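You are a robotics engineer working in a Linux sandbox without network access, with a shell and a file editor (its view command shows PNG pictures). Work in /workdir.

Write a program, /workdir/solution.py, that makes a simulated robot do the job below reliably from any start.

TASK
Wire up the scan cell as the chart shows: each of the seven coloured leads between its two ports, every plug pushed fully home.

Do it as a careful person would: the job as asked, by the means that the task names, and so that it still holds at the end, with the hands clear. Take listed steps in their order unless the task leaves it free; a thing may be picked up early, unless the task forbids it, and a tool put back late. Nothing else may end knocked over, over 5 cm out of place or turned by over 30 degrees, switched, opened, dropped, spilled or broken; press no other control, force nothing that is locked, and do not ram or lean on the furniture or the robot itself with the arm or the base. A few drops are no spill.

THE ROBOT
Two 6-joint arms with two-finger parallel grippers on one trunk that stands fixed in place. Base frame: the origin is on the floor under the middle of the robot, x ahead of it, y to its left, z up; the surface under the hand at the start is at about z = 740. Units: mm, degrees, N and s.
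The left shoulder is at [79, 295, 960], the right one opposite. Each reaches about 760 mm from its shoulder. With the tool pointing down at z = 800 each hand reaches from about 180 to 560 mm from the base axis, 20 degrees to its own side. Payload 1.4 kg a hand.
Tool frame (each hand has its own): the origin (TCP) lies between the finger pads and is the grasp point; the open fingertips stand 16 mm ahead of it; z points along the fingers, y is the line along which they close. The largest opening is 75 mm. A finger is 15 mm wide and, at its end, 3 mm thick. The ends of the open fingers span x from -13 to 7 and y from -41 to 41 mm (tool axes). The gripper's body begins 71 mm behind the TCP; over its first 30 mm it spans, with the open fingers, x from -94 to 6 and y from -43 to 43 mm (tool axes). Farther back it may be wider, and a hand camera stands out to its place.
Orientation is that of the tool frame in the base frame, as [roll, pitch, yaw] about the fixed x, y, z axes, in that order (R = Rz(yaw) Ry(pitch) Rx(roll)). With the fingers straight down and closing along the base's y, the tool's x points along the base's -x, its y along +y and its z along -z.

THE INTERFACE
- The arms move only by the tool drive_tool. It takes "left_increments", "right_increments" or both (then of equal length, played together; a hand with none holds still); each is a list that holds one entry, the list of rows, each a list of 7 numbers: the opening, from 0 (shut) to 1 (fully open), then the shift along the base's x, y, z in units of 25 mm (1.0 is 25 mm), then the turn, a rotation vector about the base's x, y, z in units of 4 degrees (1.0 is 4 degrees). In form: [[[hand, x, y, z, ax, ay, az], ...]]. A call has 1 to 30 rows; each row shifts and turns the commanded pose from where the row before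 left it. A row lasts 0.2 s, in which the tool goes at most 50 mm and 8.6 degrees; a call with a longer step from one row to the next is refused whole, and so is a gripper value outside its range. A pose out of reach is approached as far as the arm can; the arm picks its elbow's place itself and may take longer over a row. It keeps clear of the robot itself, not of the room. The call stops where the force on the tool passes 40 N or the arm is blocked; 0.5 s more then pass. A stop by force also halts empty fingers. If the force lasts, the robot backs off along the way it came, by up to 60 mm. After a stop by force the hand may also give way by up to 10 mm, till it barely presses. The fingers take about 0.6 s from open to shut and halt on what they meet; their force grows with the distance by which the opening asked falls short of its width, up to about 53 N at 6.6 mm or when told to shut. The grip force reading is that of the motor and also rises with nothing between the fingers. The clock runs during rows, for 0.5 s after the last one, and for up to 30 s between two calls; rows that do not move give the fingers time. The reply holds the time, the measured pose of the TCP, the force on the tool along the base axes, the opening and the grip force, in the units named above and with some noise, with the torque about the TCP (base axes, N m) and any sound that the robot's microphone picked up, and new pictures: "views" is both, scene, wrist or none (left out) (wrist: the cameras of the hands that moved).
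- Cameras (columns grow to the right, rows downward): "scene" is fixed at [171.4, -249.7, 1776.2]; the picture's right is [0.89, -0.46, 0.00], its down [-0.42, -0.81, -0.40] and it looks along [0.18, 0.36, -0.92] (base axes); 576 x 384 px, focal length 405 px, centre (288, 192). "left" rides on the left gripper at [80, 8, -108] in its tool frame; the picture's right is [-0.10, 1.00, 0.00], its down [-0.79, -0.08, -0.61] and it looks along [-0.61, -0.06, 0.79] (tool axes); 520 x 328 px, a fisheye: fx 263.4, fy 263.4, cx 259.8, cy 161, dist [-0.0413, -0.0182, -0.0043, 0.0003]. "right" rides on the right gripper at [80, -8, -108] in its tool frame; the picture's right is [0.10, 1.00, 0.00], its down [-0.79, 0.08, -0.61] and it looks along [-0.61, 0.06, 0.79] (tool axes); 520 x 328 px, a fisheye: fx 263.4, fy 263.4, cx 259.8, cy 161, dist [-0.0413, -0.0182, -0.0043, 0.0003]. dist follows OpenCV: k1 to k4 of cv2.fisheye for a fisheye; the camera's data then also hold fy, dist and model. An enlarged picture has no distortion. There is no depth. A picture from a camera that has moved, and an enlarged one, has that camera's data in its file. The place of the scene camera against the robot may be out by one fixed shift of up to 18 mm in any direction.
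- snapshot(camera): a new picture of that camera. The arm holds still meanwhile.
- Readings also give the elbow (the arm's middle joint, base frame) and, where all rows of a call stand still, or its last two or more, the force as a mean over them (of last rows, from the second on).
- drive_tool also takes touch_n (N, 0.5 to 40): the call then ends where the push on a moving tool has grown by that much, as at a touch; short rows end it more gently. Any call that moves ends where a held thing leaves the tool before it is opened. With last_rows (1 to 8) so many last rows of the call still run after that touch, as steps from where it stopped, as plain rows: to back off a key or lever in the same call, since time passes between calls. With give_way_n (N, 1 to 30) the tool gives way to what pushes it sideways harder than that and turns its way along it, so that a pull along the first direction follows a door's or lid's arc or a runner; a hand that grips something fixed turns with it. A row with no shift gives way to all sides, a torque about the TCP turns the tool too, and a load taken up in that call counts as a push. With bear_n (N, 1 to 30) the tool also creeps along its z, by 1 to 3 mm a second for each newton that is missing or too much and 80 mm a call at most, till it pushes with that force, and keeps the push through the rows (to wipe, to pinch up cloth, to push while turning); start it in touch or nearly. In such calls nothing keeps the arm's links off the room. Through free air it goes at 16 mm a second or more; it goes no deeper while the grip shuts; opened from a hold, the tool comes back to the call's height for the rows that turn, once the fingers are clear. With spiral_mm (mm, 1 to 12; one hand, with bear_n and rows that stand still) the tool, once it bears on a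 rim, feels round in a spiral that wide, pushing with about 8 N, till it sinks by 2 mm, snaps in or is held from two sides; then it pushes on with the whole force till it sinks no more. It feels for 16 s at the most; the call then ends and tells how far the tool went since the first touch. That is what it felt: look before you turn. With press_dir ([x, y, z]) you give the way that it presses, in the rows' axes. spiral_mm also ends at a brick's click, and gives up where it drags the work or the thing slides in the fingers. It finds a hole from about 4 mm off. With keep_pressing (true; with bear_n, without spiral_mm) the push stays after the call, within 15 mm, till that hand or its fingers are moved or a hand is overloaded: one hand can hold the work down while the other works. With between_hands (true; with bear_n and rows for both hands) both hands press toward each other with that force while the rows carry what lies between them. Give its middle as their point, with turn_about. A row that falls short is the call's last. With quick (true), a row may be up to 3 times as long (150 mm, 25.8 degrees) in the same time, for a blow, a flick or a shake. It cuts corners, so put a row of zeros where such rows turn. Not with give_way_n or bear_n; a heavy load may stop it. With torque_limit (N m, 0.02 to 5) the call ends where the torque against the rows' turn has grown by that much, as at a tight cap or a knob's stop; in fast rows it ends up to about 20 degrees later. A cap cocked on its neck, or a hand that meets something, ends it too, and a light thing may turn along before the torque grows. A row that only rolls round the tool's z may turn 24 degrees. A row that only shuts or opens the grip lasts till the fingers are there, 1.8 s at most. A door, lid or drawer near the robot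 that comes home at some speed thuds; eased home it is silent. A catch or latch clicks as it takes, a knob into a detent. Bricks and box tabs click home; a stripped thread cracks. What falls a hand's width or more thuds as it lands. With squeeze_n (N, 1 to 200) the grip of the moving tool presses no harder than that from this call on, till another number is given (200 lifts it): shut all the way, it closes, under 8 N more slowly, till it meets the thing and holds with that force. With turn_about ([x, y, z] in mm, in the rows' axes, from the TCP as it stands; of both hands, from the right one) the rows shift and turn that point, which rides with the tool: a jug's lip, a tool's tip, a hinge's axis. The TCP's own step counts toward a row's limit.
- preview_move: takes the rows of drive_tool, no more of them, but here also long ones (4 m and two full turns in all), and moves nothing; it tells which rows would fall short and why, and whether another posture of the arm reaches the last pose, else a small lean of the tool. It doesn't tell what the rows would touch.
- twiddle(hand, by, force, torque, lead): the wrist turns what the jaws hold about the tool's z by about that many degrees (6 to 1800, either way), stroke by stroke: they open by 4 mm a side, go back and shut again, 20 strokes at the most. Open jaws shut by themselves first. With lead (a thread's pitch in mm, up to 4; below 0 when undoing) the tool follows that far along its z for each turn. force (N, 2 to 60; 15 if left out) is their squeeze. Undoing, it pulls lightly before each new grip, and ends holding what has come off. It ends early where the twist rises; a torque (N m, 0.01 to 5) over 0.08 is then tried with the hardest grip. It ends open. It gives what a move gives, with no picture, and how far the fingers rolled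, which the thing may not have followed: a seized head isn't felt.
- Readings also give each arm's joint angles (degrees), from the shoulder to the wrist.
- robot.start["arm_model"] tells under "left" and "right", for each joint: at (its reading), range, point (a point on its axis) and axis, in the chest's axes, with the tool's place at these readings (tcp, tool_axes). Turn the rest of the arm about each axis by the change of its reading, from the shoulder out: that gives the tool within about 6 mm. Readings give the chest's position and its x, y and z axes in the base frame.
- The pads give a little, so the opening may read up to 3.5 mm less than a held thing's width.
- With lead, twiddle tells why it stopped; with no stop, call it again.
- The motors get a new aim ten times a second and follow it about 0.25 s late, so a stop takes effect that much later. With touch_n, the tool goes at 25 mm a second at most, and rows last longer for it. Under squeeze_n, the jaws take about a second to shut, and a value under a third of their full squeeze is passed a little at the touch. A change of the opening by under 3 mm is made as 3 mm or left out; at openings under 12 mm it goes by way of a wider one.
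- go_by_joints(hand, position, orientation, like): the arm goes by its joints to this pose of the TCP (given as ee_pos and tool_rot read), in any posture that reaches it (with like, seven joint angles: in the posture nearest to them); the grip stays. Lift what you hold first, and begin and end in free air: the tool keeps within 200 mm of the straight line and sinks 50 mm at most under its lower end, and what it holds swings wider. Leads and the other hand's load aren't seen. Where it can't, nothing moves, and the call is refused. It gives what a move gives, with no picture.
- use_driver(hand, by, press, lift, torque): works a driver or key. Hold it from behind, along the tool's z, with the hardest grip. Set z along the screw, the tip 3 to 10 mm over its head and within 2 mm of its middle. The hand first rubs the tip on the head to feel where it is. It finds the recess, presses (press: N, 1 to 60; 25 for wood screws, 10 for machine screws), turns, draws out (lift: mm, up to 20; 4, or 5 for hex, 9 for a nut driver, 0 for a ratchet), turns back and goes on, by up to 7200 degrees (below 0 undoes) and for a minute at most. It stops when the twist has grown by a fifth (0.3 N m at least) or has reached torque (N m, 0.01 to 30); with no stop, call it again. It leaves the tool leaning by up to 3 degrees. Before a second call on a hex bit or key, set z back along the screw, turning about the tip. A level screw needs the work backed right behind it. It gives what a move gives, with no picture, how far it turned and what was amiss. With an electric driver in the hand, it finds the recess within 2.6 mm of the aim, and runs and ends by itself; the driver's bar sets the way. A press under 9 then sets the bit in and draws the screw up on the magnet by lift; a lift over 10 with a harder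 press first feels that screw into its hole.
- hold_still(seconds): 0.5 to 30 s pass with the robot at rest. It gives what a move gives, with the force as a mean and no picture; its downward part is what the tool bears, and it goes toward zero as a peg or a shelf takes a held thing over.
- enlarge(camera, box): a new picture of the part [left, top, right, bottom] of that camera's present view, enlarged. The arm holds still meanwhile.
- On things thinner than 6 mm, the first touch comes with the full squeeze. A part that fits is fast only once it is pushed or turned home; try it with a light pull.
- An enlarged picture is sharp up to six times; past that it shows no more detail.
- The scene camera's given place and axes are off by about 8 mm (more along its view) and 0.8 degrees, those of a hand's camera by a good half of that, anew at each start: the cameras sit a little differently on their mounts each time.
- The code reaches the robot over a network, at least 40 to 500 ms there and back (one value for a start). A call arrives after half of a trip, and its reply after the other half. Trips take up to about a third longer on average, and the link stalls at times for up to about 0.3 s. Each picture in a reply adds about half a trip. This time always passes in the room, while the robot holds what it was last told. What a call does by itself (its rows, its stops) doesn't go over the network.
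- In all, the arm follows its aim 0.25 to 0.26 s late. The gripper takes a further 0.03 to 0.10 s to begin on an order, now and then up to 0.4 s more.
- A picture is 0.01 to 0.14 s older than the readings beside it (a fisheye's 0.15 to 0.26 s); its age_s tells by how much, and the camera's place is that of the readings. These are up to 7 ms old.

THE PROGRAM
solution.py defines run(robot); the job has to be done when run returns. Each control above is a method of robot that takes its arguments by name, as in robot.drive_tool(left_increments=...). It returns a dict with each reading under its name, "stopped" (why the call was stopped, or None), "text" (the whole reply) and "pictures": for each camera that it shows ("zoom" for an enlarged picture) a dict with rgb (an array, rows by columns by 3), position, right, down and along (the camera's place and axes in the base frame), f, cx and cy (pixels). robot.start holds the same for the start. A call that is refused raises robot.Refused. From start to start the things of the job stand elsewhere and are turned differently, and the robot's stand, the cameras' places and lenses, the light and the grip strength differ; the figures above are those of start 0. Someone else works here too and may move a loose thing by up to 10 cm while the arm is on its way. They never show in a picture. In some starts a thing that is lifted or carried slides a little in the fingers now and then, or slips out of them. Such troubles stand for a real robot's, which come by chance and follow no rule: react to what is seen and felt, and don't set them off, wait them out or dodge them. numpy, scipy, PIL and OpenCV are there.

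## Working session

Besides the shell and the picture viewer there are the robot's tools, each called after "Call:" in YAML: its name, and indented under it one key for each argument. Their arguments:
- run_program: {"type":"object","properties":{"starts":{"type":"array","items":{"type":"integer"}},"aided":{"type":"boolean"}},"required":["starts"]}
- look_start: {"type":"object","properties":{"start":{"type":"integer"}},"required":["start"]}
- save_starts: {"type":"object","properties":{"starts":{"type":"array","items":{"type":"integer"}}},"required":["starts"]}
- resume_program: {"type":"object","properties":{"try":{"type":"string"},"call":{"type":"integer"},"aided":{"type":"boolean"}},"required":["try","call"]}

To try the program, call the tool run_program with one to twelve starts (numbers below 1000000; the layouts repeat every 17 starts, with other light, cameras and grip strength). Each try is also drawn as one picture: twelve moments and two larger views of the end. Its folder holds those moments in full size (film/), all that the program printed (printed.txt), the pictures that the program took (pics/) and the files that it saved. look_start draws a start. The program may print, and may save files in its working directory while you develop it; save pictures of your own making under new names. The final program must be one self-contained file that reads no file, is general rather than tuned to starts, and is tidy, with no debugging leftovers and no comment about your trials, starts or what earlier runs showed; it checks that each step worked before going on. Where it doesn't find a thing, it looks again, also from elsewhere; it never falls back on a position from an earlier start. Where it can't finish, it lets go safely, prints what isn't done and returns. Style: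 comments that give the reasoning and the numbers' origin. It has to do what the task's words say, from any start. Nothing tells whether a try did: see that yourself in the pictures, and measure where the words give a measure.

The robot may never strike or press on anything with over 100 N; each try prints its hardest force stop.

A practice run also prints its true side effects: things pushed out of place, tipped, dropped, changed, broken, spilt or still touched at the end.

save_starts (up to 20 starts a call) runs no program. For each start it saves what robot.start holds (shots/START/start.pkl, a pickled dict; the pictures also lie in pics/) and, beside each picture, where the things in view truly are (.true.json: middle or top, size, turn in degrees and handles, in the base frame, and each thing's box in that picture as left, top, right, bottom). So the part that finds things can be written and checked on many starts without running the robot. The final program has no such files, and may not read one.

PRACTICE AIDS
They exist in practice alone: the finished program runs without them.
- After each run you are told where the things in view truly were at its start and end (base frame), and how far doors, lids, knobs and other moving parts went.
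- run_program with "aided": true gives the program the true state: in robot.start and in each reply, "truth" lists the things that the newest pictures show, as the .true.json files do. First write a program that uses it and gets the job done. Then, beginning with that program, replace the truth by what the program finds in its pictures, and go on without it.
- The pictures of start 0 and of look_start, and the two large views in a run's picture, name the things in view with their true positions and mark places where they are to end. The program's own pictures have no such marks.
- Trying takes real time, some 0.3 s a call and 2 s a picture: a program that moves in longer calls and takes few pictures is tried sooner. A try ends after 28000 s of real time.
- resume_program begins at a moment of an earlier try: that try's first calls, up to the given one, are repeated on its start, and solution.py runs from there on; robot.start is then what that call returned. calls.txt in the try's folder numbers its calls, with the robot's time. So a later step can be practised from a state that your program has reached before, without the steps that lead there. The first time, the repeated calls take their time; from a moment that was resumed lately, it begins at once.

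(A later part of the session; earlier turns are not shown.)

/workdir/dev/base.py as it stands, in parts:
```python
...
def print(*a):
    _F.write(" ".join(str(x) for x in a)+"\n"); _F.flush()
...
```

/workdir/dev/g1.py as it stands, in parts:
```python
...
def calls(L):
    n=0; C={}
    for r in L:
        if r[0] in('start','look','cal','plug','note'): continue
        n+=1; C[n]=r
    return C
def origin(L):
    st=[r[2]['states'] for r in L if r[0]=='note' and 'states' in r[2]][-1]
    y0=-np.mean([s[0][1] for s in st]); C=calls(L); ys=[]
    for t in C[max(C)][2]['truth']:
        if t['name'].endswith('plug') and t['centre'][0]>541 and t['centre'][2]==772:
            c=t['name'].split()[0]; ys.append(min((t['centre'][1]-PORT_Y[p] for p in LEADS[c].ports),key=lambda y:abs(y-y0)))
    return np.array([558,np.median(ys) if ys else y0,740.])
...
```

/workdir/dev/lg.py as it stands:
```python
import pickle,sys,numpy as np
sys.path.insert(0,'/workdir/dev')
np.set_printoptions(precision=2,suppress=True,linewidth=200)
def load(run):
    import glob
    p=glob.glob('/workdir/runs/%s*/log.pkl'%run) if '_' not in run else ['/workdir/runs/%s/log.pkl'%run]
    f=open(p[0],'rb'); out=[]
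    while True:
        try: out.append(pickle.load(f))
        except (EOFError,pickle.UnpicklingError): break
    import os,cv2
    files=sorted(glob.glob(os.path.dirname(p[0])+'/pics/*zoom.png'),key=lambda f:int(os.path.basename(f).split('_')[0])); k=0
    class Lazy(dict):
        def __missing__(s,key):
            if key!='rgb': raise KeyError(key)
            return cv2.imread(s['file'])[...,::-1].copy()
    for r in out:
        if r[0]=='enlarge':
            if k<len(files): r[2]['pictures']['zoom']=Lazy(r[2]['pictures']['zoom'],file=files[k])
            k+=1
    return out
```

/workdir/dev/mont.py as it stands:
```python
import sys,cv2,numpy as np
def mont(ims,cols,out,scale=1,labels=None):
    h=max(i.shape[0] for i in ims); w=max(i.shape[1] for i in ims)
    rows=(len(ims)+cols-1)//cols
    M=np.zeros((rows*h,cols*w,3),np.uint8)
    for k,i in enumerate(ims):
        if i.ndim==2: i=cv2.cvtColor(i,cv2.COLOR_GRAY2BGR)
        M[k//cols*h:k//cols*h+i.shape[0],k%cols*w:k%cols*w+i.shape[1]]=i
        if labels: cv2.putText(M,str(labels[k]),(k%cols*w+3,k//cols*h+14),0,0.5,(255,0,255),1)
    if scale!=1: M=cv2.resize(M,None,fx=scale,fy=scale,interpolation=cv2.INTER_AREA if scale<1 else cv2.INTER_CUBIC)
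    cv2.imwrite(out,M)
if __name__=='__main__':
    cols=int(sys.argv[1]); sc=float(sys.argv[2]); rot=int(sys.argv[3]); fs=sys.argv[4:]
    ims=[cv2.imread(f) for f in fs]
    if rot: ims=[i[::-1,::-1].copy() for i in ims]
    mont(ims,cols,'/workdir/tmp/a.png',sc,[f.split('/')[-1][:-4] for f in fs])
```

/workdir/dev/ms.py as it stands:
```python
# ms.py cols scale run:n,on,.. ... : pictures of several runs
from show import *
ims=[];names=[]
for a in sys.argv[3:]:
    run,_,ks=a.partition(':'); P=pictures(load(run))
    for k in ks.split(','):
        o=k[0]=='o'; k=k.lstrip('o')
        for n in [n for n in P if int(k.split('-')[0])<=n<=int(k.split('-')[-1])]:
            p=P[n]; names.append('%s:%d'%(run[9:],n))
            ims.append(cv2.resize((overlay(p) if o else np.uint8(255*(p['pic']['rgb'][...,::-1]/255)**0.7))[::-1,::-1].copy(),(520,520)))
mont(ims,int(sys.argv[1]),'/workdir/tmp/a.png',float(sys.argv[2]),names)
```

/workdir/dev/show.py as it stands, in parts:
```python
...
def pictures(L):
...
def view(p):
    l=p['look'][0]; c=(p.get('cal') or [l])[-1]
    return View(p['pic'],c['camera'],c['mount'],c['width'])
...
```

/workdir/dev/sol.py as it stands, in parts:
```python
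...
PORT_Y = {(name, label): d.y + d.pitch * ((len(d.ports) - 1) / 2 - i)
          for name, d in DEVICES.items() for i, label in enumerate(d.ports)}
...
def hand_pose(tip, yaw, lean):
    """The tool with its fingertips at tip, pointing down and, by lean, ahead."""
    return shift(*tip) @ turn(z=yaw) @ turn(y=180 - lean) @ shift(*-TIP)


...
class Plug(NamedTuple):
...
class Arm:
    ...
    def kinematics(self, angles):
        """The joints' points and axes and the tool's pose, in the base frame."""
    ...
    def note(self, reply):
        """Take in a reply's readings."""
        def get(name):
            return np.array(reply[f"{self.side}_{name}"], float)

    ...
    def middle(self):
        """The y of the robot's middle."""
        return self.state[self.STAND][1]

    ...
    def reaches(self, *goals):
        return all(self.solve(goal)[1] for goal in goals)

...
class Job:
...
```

View /workdir/tmp/a.png

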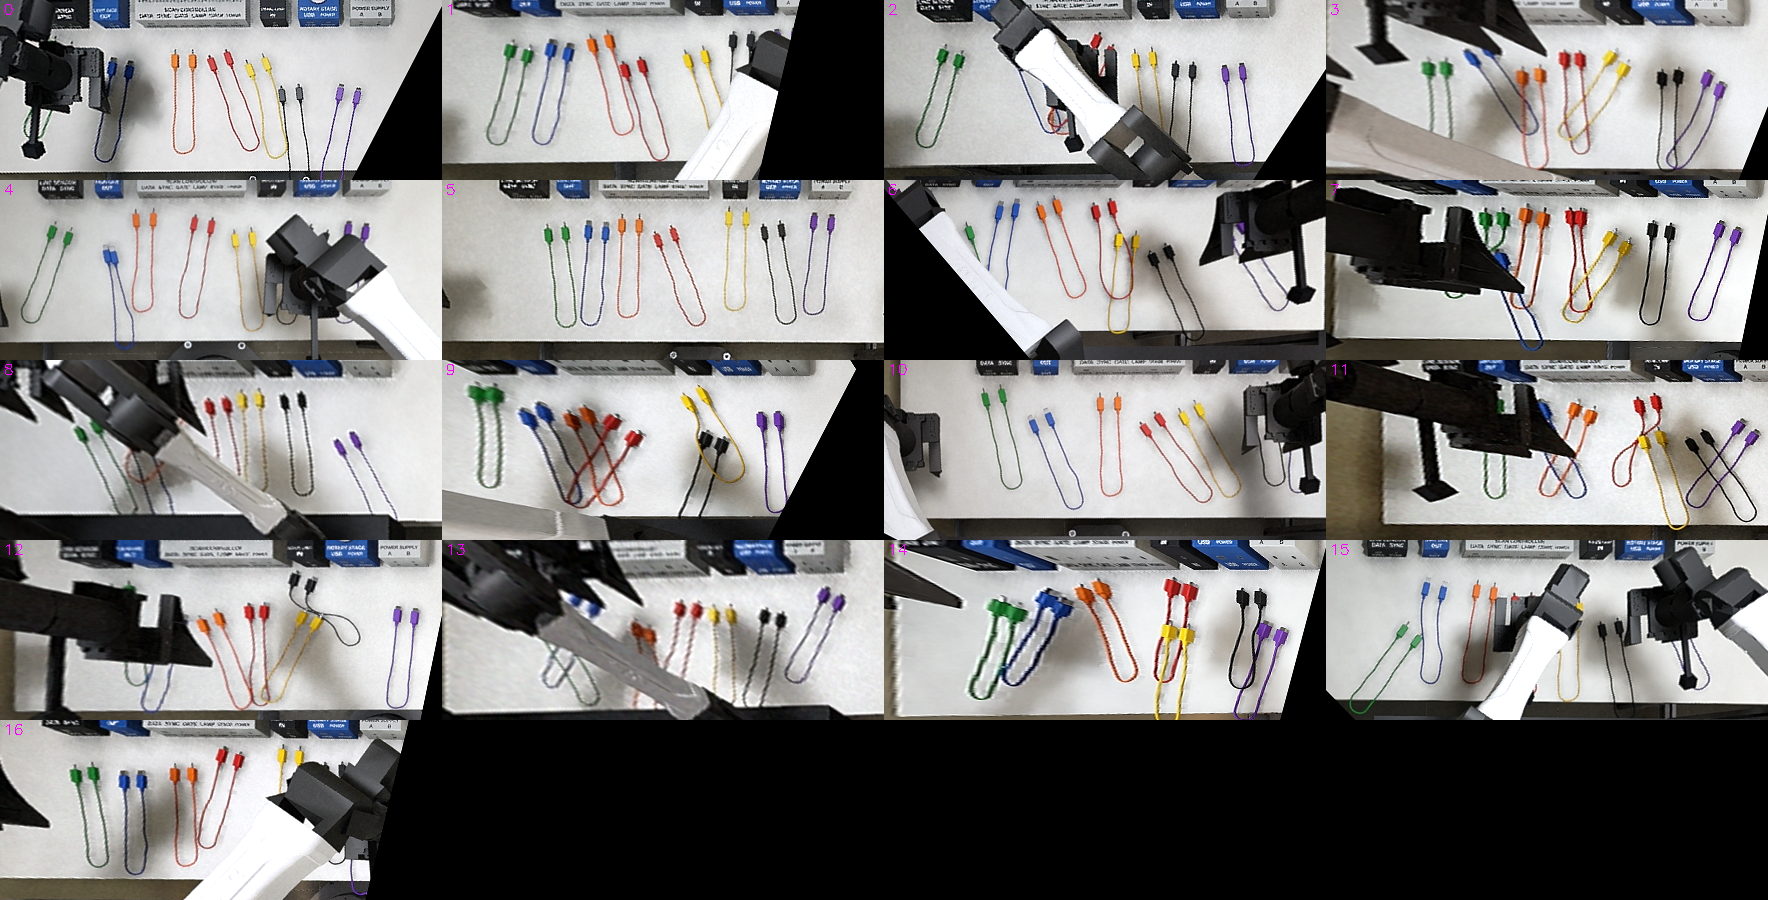

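```bash
cd /workdir/dev && cat > r1.py <<'E'
from show import *
import sol
sol.log=print
class R:
    def __init__(s,st): s.start=st
def mkjob(run,k):
    L=load(run); P=pictures(L); note=[r for r in L if r[0]=='note' and 'views' in r[2]][int(k)][2]
    job=Job(R(L[0][2])); t=job.table; t.seated=note['seated']
    for a in job.arms:
        c=[r[2] for r in L if r[0]=='cal' and r[2]['side']==a.side and r[1] in note['views']][-1]
        a.state=c['state']; a.angles=c['angles']; a.read=c['read']; a.points,a.axes,_=a.kinematics(a.angles)
    t.views=[view(P[n]) for n in note['views']]
    t.loose=[Plug(*p) for p in note['loose']]
    return job
if __name__=='__main__':
    job=mkjob('016_start6',6); a=job.arms[0]
    print(a.middle(),a.limits.T)
    for z in (450,520,560):
      for x in (-100,-150,-200,-250):
        print(z,x,' '.join('%d:%s'%(y,''.join('#' if a.reaches(hand_pose((x,y,z),0,l)) else '.' for l in (32,45,60,75,90,105))) for y in (-200,-150,-100,0,100,200,300,400)))
E
python3 r1.py
```

```text
-84.60211437259517 [[-144.  -84.   42.  -84.    6. -114.]
 [ 169.  114.  171.   84.  174.  114.]]
450 -100 -200:....## -150:...### -100:...### 0:..#### 100:..#### 200:..#### 300:..#### 400:..####
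450 -150 -200:....## -150:...### -100:...### 0:..#### 100:.##### 200:.##### 300:.##### 400:..####
450 -200 -200:....## -150:...### -100:...### 0:..#### 100:.##### 200:.##### 300:.##### 400:..####
450 -250 -200:....#. -150:....#. -100:...##. 0:...### 100:...### 200:.#.### 300:..#### 400:..####
520 -100 -200:.....# -150:....## -100:....## 0:...### 100:...### 200:...### 300:...### 400:...###
520 -150 -200:....## -150:....## -100:....## 0:...### 100:..#### 200:..#### 300:..#### 400:...###
520 -200 -200:....## -150:....## -100:....## 0:...### 100:..#### 200:..#### 300:..#### 400:...###
520 -250 -200:....## -150:....## -100:....## 0:...### 100:...### 200:...### 300:..#### 400:...###
560 -100 -200:.....# -150:.....# -100:....## 0:....## 100:...### 200:...### 300:...### 400:....##
560 -150 -200:.....# -150:....## -100:....## 0:...### 100:...### 200:...### 300:...### 400:...###
560 -200 -200:.....# -150:....## -100:....## 0:...### 100:...### 200:...### 300:...### 400:...###
560 -250 -200:.....# -150:....## -100:....## 0:...### 100:...### 200:...### 300:...### 400:...###
```

View /workdir/runs/016_start2/film.png

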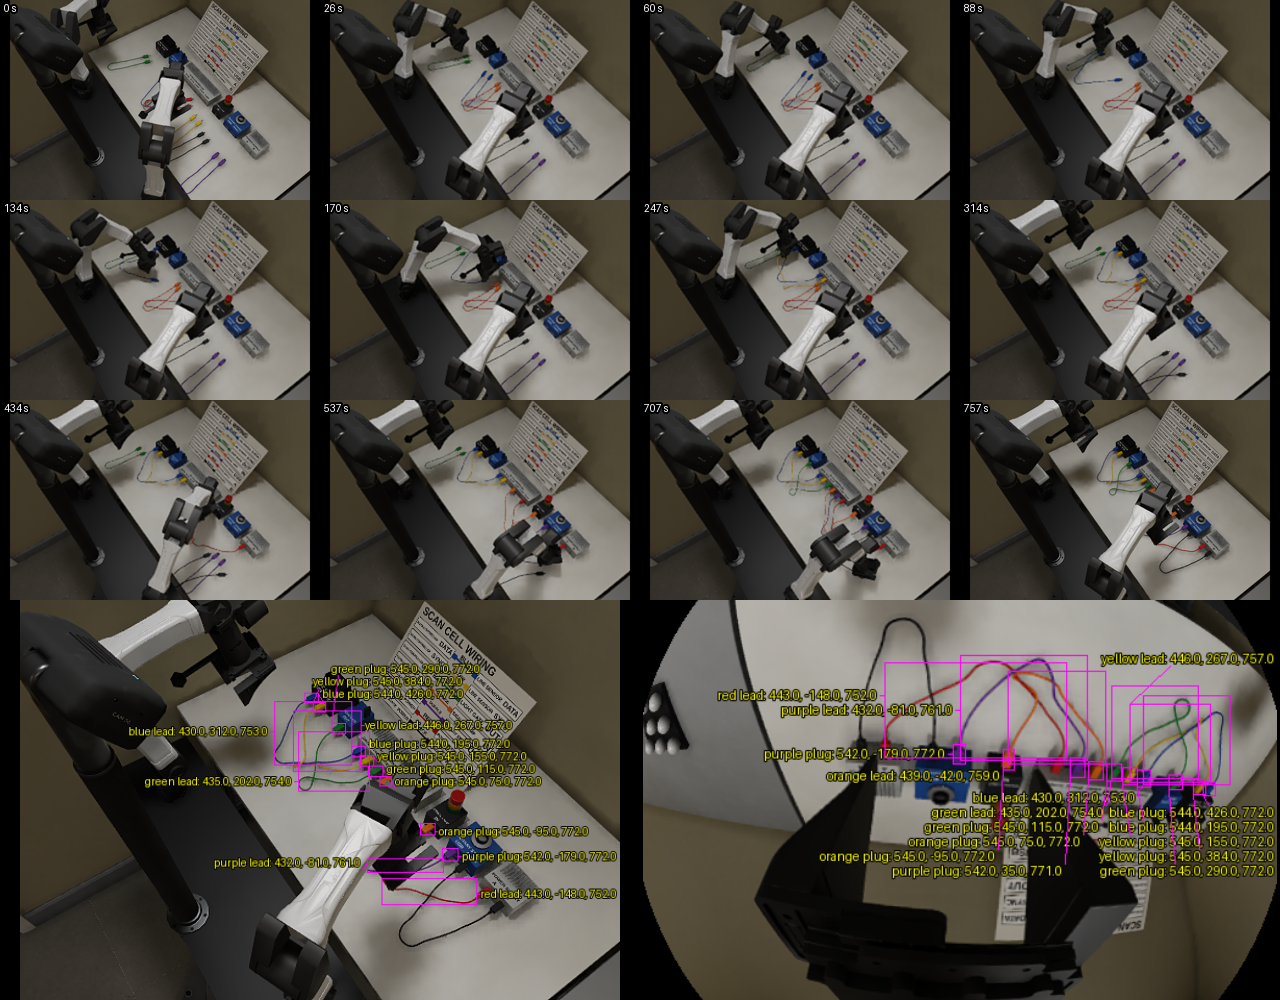

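```bash
cd /workdir/dev && f(){ awk -v a=$2 -v b=$3 '$1>=a && $1<=b' ../runs/$1/out.txt | grep -v -E ' leg | order |SURVEY' | cut -c1-130; echo; }; f 016_start0 213 223; f 016_start6 350 362; f 016_start8 363 370; f 016_start8 404 440; cat p1.py g1.py
```

```text
214      row right True 0.82 1069 tip moved [ 0.4 -0.2  0.2] [ 0.1 -0.1 -0.1]
214    inspect 0.75 [-0.2  0.3  6.7  0.3 -0.0 -0.3]
214    hold 32 -24 2.87 0.00 0 32
218    fix [-2.1 -1.4 -1.0 -0.2 -1.2  0.0] [ 3.6  2.5 -0.8]
219    gentle 16.70
220    pick False 31.60
222      row left True 0.53 3327 tip moved [ 0.0 -0.0  0.1] [ 0.0  0.0 -0.0]
223      row left True 0.82 771 tip moved [-0.0 -0.0 -0.0] [ 0.0 -0.0  0.0]

351    held 0.96 [1.0 0.2 1.8 0.2 0.2 1.4] 1.00
353      row right True 0.52 380 tip moved [-2.1 -2.0 -0.8] [-0.5  0.4  0.1]
353    dry [-22.6  -0.8  -6.3] [-0.6  3.7  1.2]
355      row right True 0.59 399 tip moved [-1.2  3.7 -0.2] [ 0.4 -0.0  0.4]
355    dry [-11.7  10.9  -1.0] [1.4 1.0 1.0]
357      row right True 0.64 414 tip moved [-1.0  1.4 -0.1] [0.1 0.1 0.2]
357    dry [-10.2   7.2  -2.2] [1.2 0.9 0.9]
357    ASIDE [-45.0 -90.0   0.0] 0.00

364    held 0.81 [-2.6  0.4  2.4  0.2  4.4  2.1] 0.99
364    ASIDE [-60.0   0.0   0.0] 0.00

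407    held 0.66 [ 0.7 -0.2  0.9  0.2 -0.4 -0.2] 1.00
409      row right True 0.87 131 tip moved [ 0.2 -0.9 -0.2] [ 0.2 -0.0 -0.4]
409    dry [-4.2  0.3  1.2] [ 0.8 -0.3  0.1]
410    entry [-3.6  0.1  1.2] [-9.6 -0.9 11.4]
411    depth -2.18 [0.6 1.9] [-19.6   0.3  13.7]
412    MISSED
414    held 0.69 [ 0.5 -0.1  0.5  0.1 -0.1  0.1] 1.00
416      row right True 0.89 133 tip moved [ 0.0 -0.6 -0.1] [ 0.2 -0.0 -0.3]
416    dry [-6.2 -1.1 -0.6] [-0.4  0.1  0.6]
417    entry [-3.6 -0.1  0.8] [-9.5  0.4 10.2]
418    depth -2.20 [0.0 1.7] [-19.6   1.2  13.1]
419    MISSED
421    held 0.74 [ 0.5 -0.0  0.3 -0.0  0.5  0.2] 1.00
423      row right True 0.81 126 tip moved [-0.0 -0.8 -0.2] [ 0.2 -0.0 -0.3]
423    dry [-6.2 -1.9 -0.0] [-0.4 -0.2  0.4]
424    entry [-2.9  0.1 -0.6] [-8.2  0.2  7.3]
425    depth 0.53 [0.5 1.4] [-12.1  -0.8   4.3]
426    MISSED
428    held 0.74 [ 0.2  0.0 -0.0  0.0  0.2  0.0] 1.00
430      row right True 0.88 126 tip moved [-0.1 -0.6 -0.1] [ 0.2  0.0 -0.3]
430    dry [-5.1 -1.6 -1.5] [-0.2 -0.1  0.6]
431    entry [-2.7  0.2  0.6] [-7.4  0.0  7.5]
432    depth -2.42 [1.3 1.4] [-20.1   0.5  13.4]
433    MISSED
434    ASIDE [ 15.0 -60.0   0.0] 0.00

# presses: true attitude at dry run and after first push, against outcome
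from g1 import *
import re
rows={'first':[],'second':[],'jam':[],'miss':[]}
for run in sys.argv[1:]:
    L=load(run); C=calls(L); O=origin(L); cur=None
    def tr(n,c,y):
        ts=[t for t in C[n][2].get('truth') or [] if t['name']==c+' plug' and abs(t['centre'][1]-O[1]-y)<12 and t['centre'][0]>505 and t['centre'][2]>760]
        return ts and ts[0]
    for l in open('/workdir/runs/%s/out.txt'%run):
        w=l.split()
        if len(w)<2: continue
        if w[1]=='CHOSE': c=w[2]; y=PORT_Y[eval(l[l.index('('):])]
        if w[1]=='dry': t=tr(int(w[0]),c,y); k=0; d=0
        if w[1]=='pushed': k+=1; d=float(re.findall(r'-?\d+\.\d+',l)[0])
        if w[1] in('SEATED','MISSED') and t:
            rows[('first' if k<=1 else 'second') if w[1]=='SEATED' else 'jam' if d>5 else 'miss'].append('%s%d/%d'%(c[0],t['tilt']-90,t['yaw']+90))
from collections import Counter
for k,v in rows.items(): print(k,len(v),sorted(Counter(int(x[1:].split('/')[0]) for x in v).items()) if k=='first' else ' '.join(v))
# held-plug estimates against truth
from show import *
def calls(L):
    n=0; C={}
    for r in L:
        if r[0] in('start','look','cal','plug','note'): continue
        n+=1; C[n]=r
    return C
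def origin(L):
    st=[r[2]['states'] for r in L if r[0]=='note' and 'states' in r[2]][-1]
    y0=-np.mean([s[0][1] for s in st]); C=calls(L); ys=[]
    for t in C[max(C)][2]['truth']:
        if t['name'].endswith('plug') and t['centre'][0]>541 and t['centre'][2]==772:
            c=t['name'].split()[0]; ys.append(min((t['centre'][1]-PORT_Y[p] for p in LEADS[c].ports),key=lambda y:abs(y-y0)))
    return np.array([558,np.median(ys) if ys else y0,740.])
def true_plugs(reply,O,colour):
    out=[]
    for t in reply['truth']:
        if t['name']==colour+' plug':
            c=np.array(t['centre'])-O; c[2]=(c[2]+sum(t['foot_top_z'])-2*O[2])/3
            out.append((shift(*c)@turn(z=t['yaw']+90)@shift(-(LEADS[colour].connector.nose-10)/2),t['tilt']))
    return out
if __name__=='__main__':
  for run in sys.argv[1:]:
    L=load(run); C=calls(L); O=origin(L); print(run,O)
    first=None; last=None
    for i,r in enumerate(L):
        if r[0]=='plug': colour=r[2]['colour']
        if r[0]=='note' and 'held' in r[2]:
            h=r[2]['held']
            if h is None: first=None; done=False
            elif first is None: first=h
            last=h
        if r[0]=='cal' and first is not None and not done:
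            T=r[2]['tool']
            if (T@last)[0,3]>-45:
                done=True
                tp=true_plugs(C[r[1]][2],O,colour)
                if not tp: continue
                t,tilt=min(tp,key=lambda p:norm((p[0]-T@last)[:3,3]))
                print(r[1],r[2]['side'][0],colour[:3],'first',np.round(untwist(inv(t)@T@first),1),'last',np.round(untwist(inv(t)@T@last),1),tilt)
```

```bash
cd /workdir/dev && cat > m1.py <<'E'
# all presses in steps that had a miss
from g1 import *
import re
for run in sys.argv[1:]:
    L=load(run); C=calls(L); O=origin(L); buf=[]; miss=False
    def flush():
        if miss: print('\n'.join(buf))
    for l in open('/workdir/runs/%s/out.txt'%run):
        w=l.split()
        if len(w)<2: continue
        v=[float(x) for x in re.findall(r'-?\d+\.\d+',l)]
        if w[1]=='CHOSE': flush(); c=w[2]; port=eval(l[l.index('('):]); y=PORT_Y[port]; buf=['%s %s %s'%(run,c,port)]; miss=False
        if w[1]=='held': h=v[1:7]
        if w[1]=='row': rw=w[4:6]
        if w[1]=='dry':
            ts=[t for t in C[int(w[0])][2].get('truth') or [] if t['name']==c+' plug' and abs(t['centre'][1]-O[1]-y)<12 and t['centre'][0]>495 and t['centre'][2]>760]
            buf.append('  @%s held x%.0f z%.0f p%.0f row %s dry %s'%(w[0],h[0],h[2],h[4],'/'.join(rw),v[:3])+(' true %s t%d y%d'%(np.array(ts[0]['centre'])[1:]-O[1:]-(y,31.5),ts[0]['tilt']-90,ts[0]['yaw']+90) if ts else ''))
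        if w[1]=='entry': buf[-1]+=' entry %s F%.0f,%.0f'%(v[:3],v[3],v[5])
        if w[1]=='depth': buf[-1]+=' d %.1f'%v[0]
        if w[1]=='pushed': buf[-1]+=' P %.1f'%v[0]
        if w[1]=='MISSED': miss=True
        if w[1]=='SEATED': buf[-1]+=' OK'
    flush()
E
python3 m1.py 016_start0 016_start2 016_start3 016_start8 016_start12 016_start6
```

```text
016_start0 green ('SCAN CONTROLLER', 'GATE')
  @575 held x-0 z0 p-1 row 0.86/237 dry [-4.5, 0.9, 2.1] true [1.  2.5] t1 y0 entry [-0.7, -1.0, -0.6] F-5,1 d 2.3
  @582 held x-0 z0 p-0 row 0.81/241 dry [-6.0, -0.9, 1.4] true [-1.  -0.5] t4 y0 entry [1.1, 0.7, -2.1] F-4,1 d 5.9 P 10.7 P 13.4
  @591 held x-1 z0 p4 row 0.81/246 dry [-7.5, -3.2, 0.1] true [-4.   1.5] t1 y-1 entry [2.0, 0.8, 0.1] F-4,1 d 5.7 P 11.6 P 17.7 OK
016_start2 purple ('SCAN CONTROLLER', 'STAGE')
  @323 held x0 z1 p0 row 0.84/339 dry [-8.4, 1.2, -1.8] true [ 1.  -2.5] t2 y0 entry [0.8, -1.7, -0.4] F-6,-0 d 1.6
  @330 held x-0 z0 p0 row 0.85/344 dry [-7.6, 1.8, -0.1] true [ 2.  -2.5] t4 y-1 entry [0.6, -0.6, 0.9] F-4,1 d 3.7 P 9.7 OK
016_start3 purple ('ROTARY STAGE', 'USB')
  @145 held x-0 z-0 p0 row 0.97/348 dry [-6.0, -3.3, 1.7] true [-3.   0.5] t2 y0 entry [-0.5, 0.3, -0.1] F-4,2 d 2.1
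  @152 held x-0 z0 p0 row 0.98/361 dry [-6.6, 0.5, 1.1] true [ 1.  -1.5] t5 y-1 entry [0.1, -0.0, 0.0] F-4,3 d 1.9
  @159 held x-0 z-0 p0 row 0.98/360 dry [-7.1, 0.3, 0.1] true [1.  1.5] t2 y-1 entry [-0.4, -0.1, -1.2] F-4,1 d 2.1 P 8.5 OK
016_start3 purple ('SCAN CONTROLLER', 'STAGE')
  @180 held x0 z0 p1 row 0.91/491 dry [-4.5, -1.0, -0.0] true [-1.  -0.5] t2 y0 entry [0.1, -0.5, -0.1] F-4,3 d 2.5
  @187 held x-0 z0 p0 row 0.88/497 dry [-6.4, -0.1, 0.6] true [ 0.  -1.5] t5 y-1 entry [0.5, -0.5, -0.1] F-6,3 d 2.6
  @194 held x-0 z-0 p0 row 0.90/509 dry [-5.8, 0.7, 1.5] true [1.  2.5] t2 y-1 entry [-1.5, -1.8, -2.7] F-3,0 d 1.5 P 8.5 OK
016_start3 black ('POWER SUPPLY', 'B')
  @258 held x0 z0 p-0 row 0.69/170 dry [-6.4, -1.3, 1.7] entry [-3.0, 0.6, 0.6] F-10,10 d 0.8
  @265 held x3 z-0 p3 row 0.76/171 dry [-6.2, -2.1, 0.1] entry [-1.1, 0.4, -0.1] F-8,6 d 3.1 P 8.2 OK
016_start8 blue ('SCAN CONTROLLER', 'DATA')
  @87 held x-1 z-1 p0 row 0.78/305 dry [-5.8, 1.2, 2.8] true [1.  2.5] t2 y1 entry [2.0, 1.1, -0.5] F-3,1 d 2.1
  @94 held x-0 z-0 p-0 row 0.79/312 dry [-7.4, 0.0, -0.0] true [ 0.  -1.5] t5 y0 entry [2.0, -0.3, 0.6] F-3,1 d 5.3 P 9.1 P 12.6
  @103 held x-2 z0 p7 row 0.79/321 dry [-6.9, 0.6, 0.9] true [0.  1.5] t2 y1 entry [1.2, -0.1, -2.0] F-4,2 d 3.3 P 12.2 OK
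016_start8 red ('POWER SUPPLY', 'A')
  @239 held x1 z1 p-0 row 0.95/295 dry [-2.1, 3.3, -0.3] entry [-1.6, -0.1, 0.3] F-6,6 d 2.2
  @246 held x0 z0 p0 row 0.93/293 dry [-5.7, -1.2, 0.3] entry [-0.8, 0.4, -0.1] F-7,5 d 2.5
  @253 held x0 z-0 p1 row 0.94/299 dry [-5.6, 0.8, 0.4] entry [-1.1, 0.1, -0.9] F-6,2 d 2.6 P 9.3 OK
016_start8 purple ('ROTARY STAGE', 'USB')
  @308 held x0 z0 p-0 row 0.97/288 dry [-3.3, -0.3, 0.9] true [0.  0.5] t3 y-1 entry [-0.2, 0.1, -0.4] F-3,-0 d 2.8
  @315 held x-0 z0 p-0 row 0.94/318 dry [-6.0, 2.8, 3.4] true [3.  1.5] t5 y-1 entry [-0.6, 0.4, 0.5] F-3,1 d 2.2
  @322 held x-0 z-0 p0 row 0.96/301 dry [-5.6, 1.4, 0.2] true [2.  1.5] t2 y-2 entry [0.2, 1.1, -0.0] F-3,0 d 2.6 P 8.8 OK
016_start8 black ('POWER SUPPLY', 'B')
  @409 held x1 z1 p-0 row 0.87/131 dry [-4.2, 0.3, 1.2] entry [-3.6, 0.1, 1.2] F-10,11 d -2.2
  @416 held x0 z0 p-0 row 0.89/133 dry [-6.2, -1.1, -0.6] entry [-3.6, -0.1, 0.8] F-10,10 d -2.2
  @423 held x0 z0 p0 row 0.81/126 dry [-6.2, -1.9, -0.0] entry [-2.9, 0.1, -0.6] F-8,7 d 0.5
  @430 held x0 z-0 p0 row 0.88/126 dry [-5.1, -1.6, -1.5] entry [-2.7, 0.2, 0.6] F-7,8 d -2.4
016_start8 black ('POWER SUPPLY', 'B')
  @455 held x-0 z0 p-0 row 0.86/193 dry [-4.6, -0.5, 2.2] entry [-0.7, 0.8, -0.4] F-5,4 d 2.6
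  @462 held x-0 z0 p-0 row 0.84/137 dry [-7.0, -0.4, -0.9] entry [-1.0, 0.1, 0.2] F-3,2 d 2.1
  @469 held x-0 z0 p-0 row 0.85/186 dry [-6.0, -1.2, 0.5] entry [-1.2, 0.8, -0.5] F-3,1 d 3.2 P 9.7 OK
016_start12 purple ('ROTARY STAGE', 'USB')
  @253 held x-0 z-1 p-0 row 0.99/354 dry [-3.3, -0.1, 0.4] true [0.  0.5] t1 y-1 entry [-1.2, -0.4, -0.2] F-4,1 d 2.6
  @260 held x-0 z-0 p0 row 0.97/359 dry [-7.0, 2.5, 0.4] true [ 3.  -1.5] t4 y-1 entry [0.4, -2.0, -0.2] F-2,0 d 0.4
  @267 held x-0 z-0 p0 row 0.97/356 dry [-5.9, 2.2, 0.2] true [2.  1.5] t1 y-1 entry [1.1, -1.1, 0.2] F-3,1 d 2.4 P 9.6 OK
016_start12 purple ('SCAN CONTROLLER', 'STAGE')
  @288 held x0 z1 p-0 row 0.90/496 dry [-6.8, -0.3, 0.1] true [-1.  -0.5] t2 y-1 entry [-0.7, -0.7, 0.2] F-6,3 d 1.9
  @295 held x-0 z-0 p0 row 0.88/497 dry [-7.4, 0.5, 0.3] true [ 1.  -2.5] t4 y-2 entry [-1.2, 0.1, 0.3] F-5,4 d 1.7
  @302 held x-0 z-0 p0 row 0.89/505 dry [-6.2, 2.5, 1.4] true [3.  1.5] t2 y-2 entry [-0.4, -1.3, -0.4] F-6,2 d 1.9 P 8.5 OK
016_start12 orange ('SIGNAL LAMP', 'IN')
  @454 held x1 z1 p-0 row 0.72/217 dry [-11.1, 0.1, 1.5] true [0.  1.5] t0 y-1 entry [-0.7, -0.4, -1.3] F-6,1 d -0.1
  @461 held x-0 z0 p-0 row 0.80/230 dry [-10.7, 1.2, -1.3] true [ 1.  -3.5] t3 y-2 entry [-1.7, -0.8, -2.1] F-6,1 d -0.0
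  @468 held x-0 z0 p-0 row 0.89/214 dry [-8.2, 1.0, 1.2] true [1.  2.5] t0 y-2 entry [-1.4, -0.7, -1.7] F-5,2 d 3.9 P 10.8 P 13.1
  @477 held x-0 z-0 p0 row 0.82/221 dry [-10.4, 1.7, -3.3] true [ 2.  -3.5] t-2 y-2 entry [-3.9, -0.0, -1.8] F-7,1 d 0.1
016_start12 orange ('SIGNAL LAMP', 'IN')
  @503 held x1 z1 p-0 row 0.84/216 dry [-10.6, 2.2, 0.1] true [2.  0.5] t0 y-1 entry [-1.3, 0.7, -1.0] F-6,2 d 4.3 P 12.1 P 13.7
  @512 held x-0 z-0 p0 row 0.83/226 dry [-10.7, 2.2, 0.1] true [ 2.  -1.5] t2 y-2 entry [-0.2, -1.3, -1.0] F-6,1 d 0.1
  @519 held x0 z0 p1 row 0.85/222 dry [-10.8, 0.1, -1.8] true [ 0.  -0.5] t-1 y-2 entry [-0.2, -1.2, -1.0] F-4,1 d 4.7 P 12.4 P 13.5 OK
016_start12 orange ('SCAN CONTROLLER', 'LAMP')
  @541 held x0 z0 p-0 row 0.63/330 dry [-21.0, -0.9, -5.0] true [-1.  -5.5] t-1 y0
  @543 held x0 z0 p-0 row 0.55/332 dry [-10.9, 7.8, -3.2] true [ 7.  -3.5] t0 y1
  @545 held x0 z0 p-0 row 0.57/368 dry [-9.8, 3.9, -2.4] true [ 4.  -2.5] t0 y0 entry [-6.0, 1.1, -3.3] F-12,2 d -1.6
  @552 held x0 z0 p0 row 0.45/349 dry [-17.2, 1.6, -6.4] true [ 2.  -8.5] t2 y-1
  @554 held x0 z0 p0 row 0.43/386 dry [-10.4, 5.1, -2.1] true [ 5.  -4.5] t3 y0
  @556 held x0 z0 p0 row 0.54/371 dry [-9.1, 1.1, -0.8] true [ 1.  -3.5] t4 y-1 entry [-5.4, 0.4, -4.0] F-11,1 d -1.1
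  @563 held x-0 z-0 p0 row 0.48/349 dry [-17.2, 1.4, -6.2] true [ 1.  -4.5] t-1 y-1
  @565 held x-0 z-0 p0 row 0.52/373 dry [-11.2, 4.2, -1.8] true [ 4.  -0.5] t0 y-1 entry [-5.8, 1.7, -4.5] F-10,3 d 0.5
016_start12 orange ('SCAN CONTROLLER', 'LAMP')
  @590 held x1 z2 p-1 row 0.44/343 dry [-14.4, -2.9, -4.6] true [-3.  -4.5] t-1 y0
  @592 held x1 z2 p-1 row 0.48/350 dry [-10.8, 0.5, -3.9] true [ 0.  -4.5] t-1 y1 entry [-6.6, 1.7, -4.0] F-10,0 d 1.1
  @599 held x0 z-0 p0 row 0.53/361 dry [-12.6, -1.9, -4.2] true [-2.  -6.5] t2 y0 entry [-5.2, -0.8, -1.9] F-8,2 d 0.4
  @606 held x-0 z-0 p1 row 0.51/364 dry [-12.1, 1.3, -2.5] true [ 1.  -1.5] t0 y0 entry [-4.6, 0.7, -2.5] F-7,1 d 0.4
  @613 held x0 z0 p-1 row 0.66/330 dry [-11.3, 4.4, -1.7] true [ 5.  -2.5] t-2 y0 entry [-1.4, 4.9, -2.1] F-6,1 d 1.0
016_start6 red ('SCAN CONTROLLER', 'POWER')
  @244 held x2 z3 p-16 row 0.81/259 dry [-19.6, 9.1, -4.2]
  @246 held x2 z3 p-16 row 0.90/434 dry [-10.5, 3.7, -1.9] entry [-4.5, 1.7, -0.9] F-6,0 d 1.6
  @253 held x0 z0 p0 row 0.81/377 dry [-25.9, 0.8, 4.3] entry [-4.9, -1.0, -1.2] F-8,1 d -0.9
  @260 held x0 z-0 p-0 row 0.87/369 dry [-24.6, -0.6, 1.5] entry [-5.7, -2.6, 0.0] F-6,-0 d -0.6
  @267 held x0 z-0 p0 row 0.85/409 dry [-25.1, -1.3, 5.2]
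  @269 held x0 z-0 p0 row 0.88/400 dry [-13.4, -2.2, 1.2] entry [-6.3, -1.1, -0.1] F-6,1 d 1.5 P 12.1 OK
016_start6 purple ('ROTARY STAGE', 'USB')
  @325 held x-0 z0 p-0 row 0.75/314 dry [-5.2, 0.8, 2.3] true [1.  1.5] t2 y0 entry [-0.3, -0.2, -0.2] F-6,4 d 2.9
  @332 held x-0 z-0 p0 row 0.78/328 dry [-6.0, 2.3, 1.5] true [ 2.  -0.5] t4 y-1 entry [0.2, 0.6, -0.4] F-5,4 d 3.0 P 8.8 OK
016_start6 purple ('SCAN CONTROLLER', 'STAGE')
  @435 held x2 z2 p-2 row 0.64/372 dry [-16.3, -4.4, -5.2] true [-5.  -4.5] t-1 y-1
  @437 held x2 z2 p-2 row 0.67/374 dry [-13.6, -3.1, -5.0] true [-4.  -4.5] t-1 y-1
  @439 held x2 z2 p-2 row 0.67/380 dry [-10.7, -1.8, -3.5] true [-2.  -3.5] t-1 y-1 entry [-7.4, -1.5, -5.4] F-15,0 d -2.9
  @446 held x0 z0 p-0 row 0.71/376 dry [-16.3, -2.7, -4.3] true [-3.  -5.5] t1 y-1
  @448 held x0 z0 p-0 row 0.65/384 dry [-13.0, -1.4, -4.7] true [-2.  -6.5] t2 y0 entry [-8.7, -1.2, -5.7] F-13,-0 d -4.0
  @455 held x-0 z-0 p0 row 0.76/374 dry [-5.2, 0.7, 0.8] true [1.  2.5] t1 y-1 entry [0.7, 0.8, 0.2] F-5,0 d 3.3 P 9.3 OK
```

```bash
cd /workdir/dev && python3 ms.py 4 0.8 016_start8:o407,o409,o423,o455 016_start3:o256,o258 016_start8:o364 016_start0:o214 2>&1 | tail -3
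```

```text
(no output)
```

View /workdir/tmp/a.png

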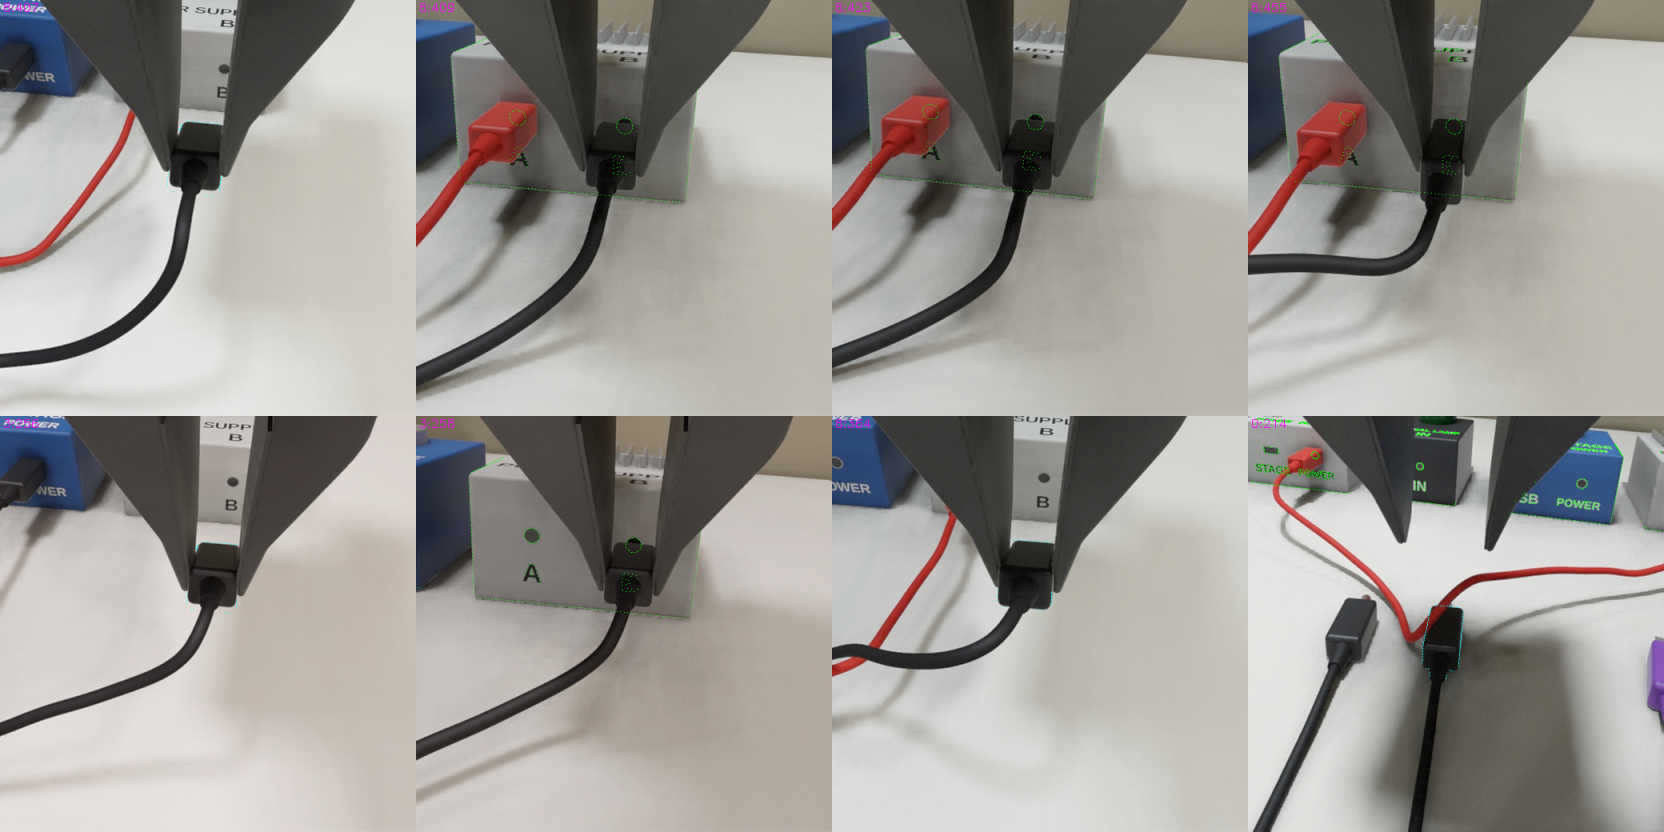

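```bash
cd /workdir/dev && cat > t2.py <<'E'
from g1 import *
run=sys.argv[1]; L=load(run); C=calls(L)
for ab in sys.argv[2:]:
  a,b=map(int,ab.split('-'))
  for n in range(a,b+1):
    r=C[n]
    if r[0]!='drive_tool': continue
    s='left' if 'left_increments' in r[1] else 'right'; rows=np.array(r[1][s+'_increments'][0]); q=r[2]
    print(n,s[0],len(rows),np.round(rows[:,1:4].sum(0)*25,1).tolist(),q[s+'_ee_pos'],q[s+'_tool_rot'],'F',q[s+'_contact_force'],'T',q[s+'_torque'],np.round(q[s+'_joint angles']).astype(int).tolist(),q[s+'_gripper_width'])
E
python3 t2.py 016_start8 405-413 453-458 235-242; python3 t2.py 016_start3 255-261;  python3 t2.py 016_start2 413-420
```

```text
405 r 30 [39.1, -145.6, -211.8] [421.8, -339.8, 829.8] [179.7, 16.5, 177.2] F [-3.0, 0.5, -0.4] T [-0.02, -0.06, -0.01] [-6, 23, 0, 112, 28, 89, -4] 14.8
406 r 4 [21.3, 0.1, 0.4] [442.1, -341.4, 830.3] [179.7, 16.3, 177.1] F [-4.1, 0.2, 0.4] T [-0.01, -0.02, 0.02] [-6, 27, 0, 106, 31, 89, -3] 14.8
408 r 12 [75.3, -1.1, -38.7] [518.7, -341.5, 792.5] [177.4, 37.3, 175.8] F [-1.8, 0.4, 1.3] T [0.02, -0.03, 0.07] [-6, 33, 0, 113, -4, 86, -2] 14.8
410 r 7 [5.8, 0.0, -0.9] [520.2, -341.5, 793.0] [178.5, 36.2, 176.1] F [-9.6, -0.9, 11.4] T [0.02, -0.28, 0.03] [-6, 34, 0, 111, -1, 87, -2] 14.8
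411 r 5 [37.3, -1.5, 22.6] [523.9, -340.9, 793.8] [178.5, 36.4, 175.9] F [-19.6, 0.3, 13.7] T [0.0, -0.19, 0.0] [-6, 34, 0, 111, -1, 88, -1] 14.8
412 r 7 [-54.8, 1.5, -22.6] [504.2, -341.5, 787.2] [178.7, 36.4, 175.7] F [2.8, 0.2, -1.4] T [-0.02, 0.03, -0.03] [-6, 32, 0, 116, -5, 88, -1] 14.8
413 r 7 [-64.8, -0.5, 36.8] [442.8, -340.7, 828.8] [179.2, 16.4, 176.1] F [-4.3, 1.6, 0.1] T [0.04, -0.02, -0.03] [-6, 27, 0, 106, 30, 88, -2] 14.8
454 r 12 [79.0, 2.5, -34.4] [520.2, -342.5, 793.7] [177.7, 34.6, 176.0] F [-3.3, -0.4, 0.3] T [0.04, -0.1, 0.05] [-6, 34, 0, 109, 2, 86, -2] 11.6
456 r 7 [6.1, 0.9, -2.1] [524.7, -340.8, 791.3] [178.7, 34.3, 176.1] F [-4.9, -0.2, 3.6] T [0.0, -0.1, 0.03] [-6, 35, 0, 108, 2, 88, -2] 11.6
457 r 5 [37.8, -1.4, 21.4] [530.2, -340.2, 793.7] [178.6, 34.8, 176.0] F [-10.7, 0.4, -0.1] T [-0.02, 0.19, 0.01] [-6, 36, 0, 107, 3, 88, -1] 11.6
458 r 7 [-55.3, 1.4, -21.4] [508.1, -341.0, 787.3] [178.7, 33.8, 175.7] F [4.0, -1.1, -1.7] T [-0.02, -0.01, 0.02] [-6, 33, 0, 112, 0, 88, -1] 11.6
235 r 6 [-0.2, -0.2, 41.3] [465.9, 99.8, 806.5] [174.2, 36.5, -167.8] F [1.3, 1.1, -2.5] T [0.07, 0.0, 0.0] [47, 53, 0, 72, 21, 105, 28] 15.0
236 r 24 [-26.0, -397.0, 17.2] [438.3, -298.1, 828.3] [179.7, 16.3, 175.1] F [-4.6, 0.3, -0.1] T [0.01, -0.03, -0.07] [0, 26, 0, 108, 30, 91, 5] 15.0
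238 r 13 [78.9, 0.7, -39.5] [520.7, -296.7, 788.6] [176.9, 38.0, 175.3] F [-3.8, 0.1, 0.9] T [0.02, -0.02, -0.02] [0, 33, 0, 114, -6, 90, 4] 14.8
240 r 7 [3.7, -3.2, 0.5] [522.0, -300.1, 789.7] [178.0, 37.3, 175.7] F [-5.9, 0.3, 5.6] T [0.0, -0.18, -0.05] [0, 34, 0, 113, -4, 90, 3] 14.8
241 r 5 [36.7, -0.1, 22.8] [527.9, -299.3, 792.1] [177.8, 37.7, 175.7] F [-10.1, 0.1, 0.1] T [0.01, 0.06, -0.05] [0, 34, 0, 112, -4, 90, 3] 14.8
242 r 7 [-54.2, 0.1, -22.8] [501.6, -299.5, 785.1] [177.8, 36.2, 175.7] F [3.8, 0.2, -2.0] T [0.0, 0.06, -0.02] [0, 32, 0, 118, -6, 90, 3] 14.8
255 r 2 [0.0, 0.0, 0.0] [438.7, -390.6, 821.7] [-180.0, 12.8, -177.8] F [-3.7, 1.4, 0.0] T [0.04, -0.03, -0.01] [-13, 31, 0, 101, 36, 87, -15] 14.7
257 r 12 [79.6, -2.0, -40.2] [517.8, -392.1, 783.0] [-178.4, 33.9, -177.4] F [-2.9, 0.6, 0.2] T [0.02, -0.04, 0.05] [-13, 37, 0, 107, 3, 83, -13] 14.7
259 r 7 [8.0, 1.2, -1.4] [522.2, -390.5, 783.1] [-178.7, 32.7, -177.6] F [-10.4, 0.5, 10.2] T [-0.03, -0.33, 0.07] [-12, 38, 0, 104, 5, 83, -12] 14.7
260 r 5 [38.3, -3.1, 20.8] [528.1, -390.2, 784.8] [-178.7, 33.1, -177.5] F [-16.5, 1.2, 10.0] T [0.01, -0.06, 0.02] [-12, 39, 0, 103, 6, 83, -12] 14.7
261 r 7 [-55.8, 3.1, -20.8] [509.4, -390.5, 778.0] [-178.3, 33.3, -177.9] F [3.5, 0.2, -2.6] T [0.03, -0.05, -0.04] [-12, 36, 0, 109, 1, 84, -12] 14.7
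413 r 15 [48.0, 3.6, 23.8] [437.7, -341.6, 818.9] [-178.1, 9.3, 179.3] F [-3.5, -0.1, 0.3] T [0.01, -0.07, -0.06] [-5, 32, 0, 100, 39, 91, -4] 15.0
415 r 12 [79.8, 1.9, -46.1] [518.0, -338.5, 774.5] [-179.1, 29.5, -179.0] F [-4.6, -0.1, 1.0] T [-0.02, -0.03, 0.03] [-5, 39, 0, 105, 7, 88, -5] 15.0
417 r 7 [6.4, 1.1, -1.2] [524.5, -337.3, 773.1] [-178.9, 29.8, -179.7] F [-4.4, -0.1, 0.6] T [0.0, -0.05, 0.01] [-5, 40, 0, 103, 7, 89, -4] 15.0
418 r 5 [40.2, -1.2, 19.3] [529.7, -337.0, 774.8] [-178.9, 29.9, 180.0] F [-12.0, 0.1, -0.5] T [0.0, 0.03, 0.0] [-5, 40, 0, 102, 8, 89, -4] 15.0
419 r 11 [-31.7, 1.2, -19.3] [535.6, -337.1, 774.5] [-178.8, 30.2, -179.9] F [-2.9, 0.2, 1.4] T [-0.04, -0.05, 0.04] [-4, 41, 0, 100, 8, 89, -4] 15.0
420 r 2 [0.0, 0.0, 0.0] [536.9, -337.2, 775.2] [-178.8, 30.5, -180.0] F [-0.3, -0.2, -0.1] T [-0.01, 0.06, 0.0] [-4, 41, 0, 100, 8, 89, -4] 26.1
```

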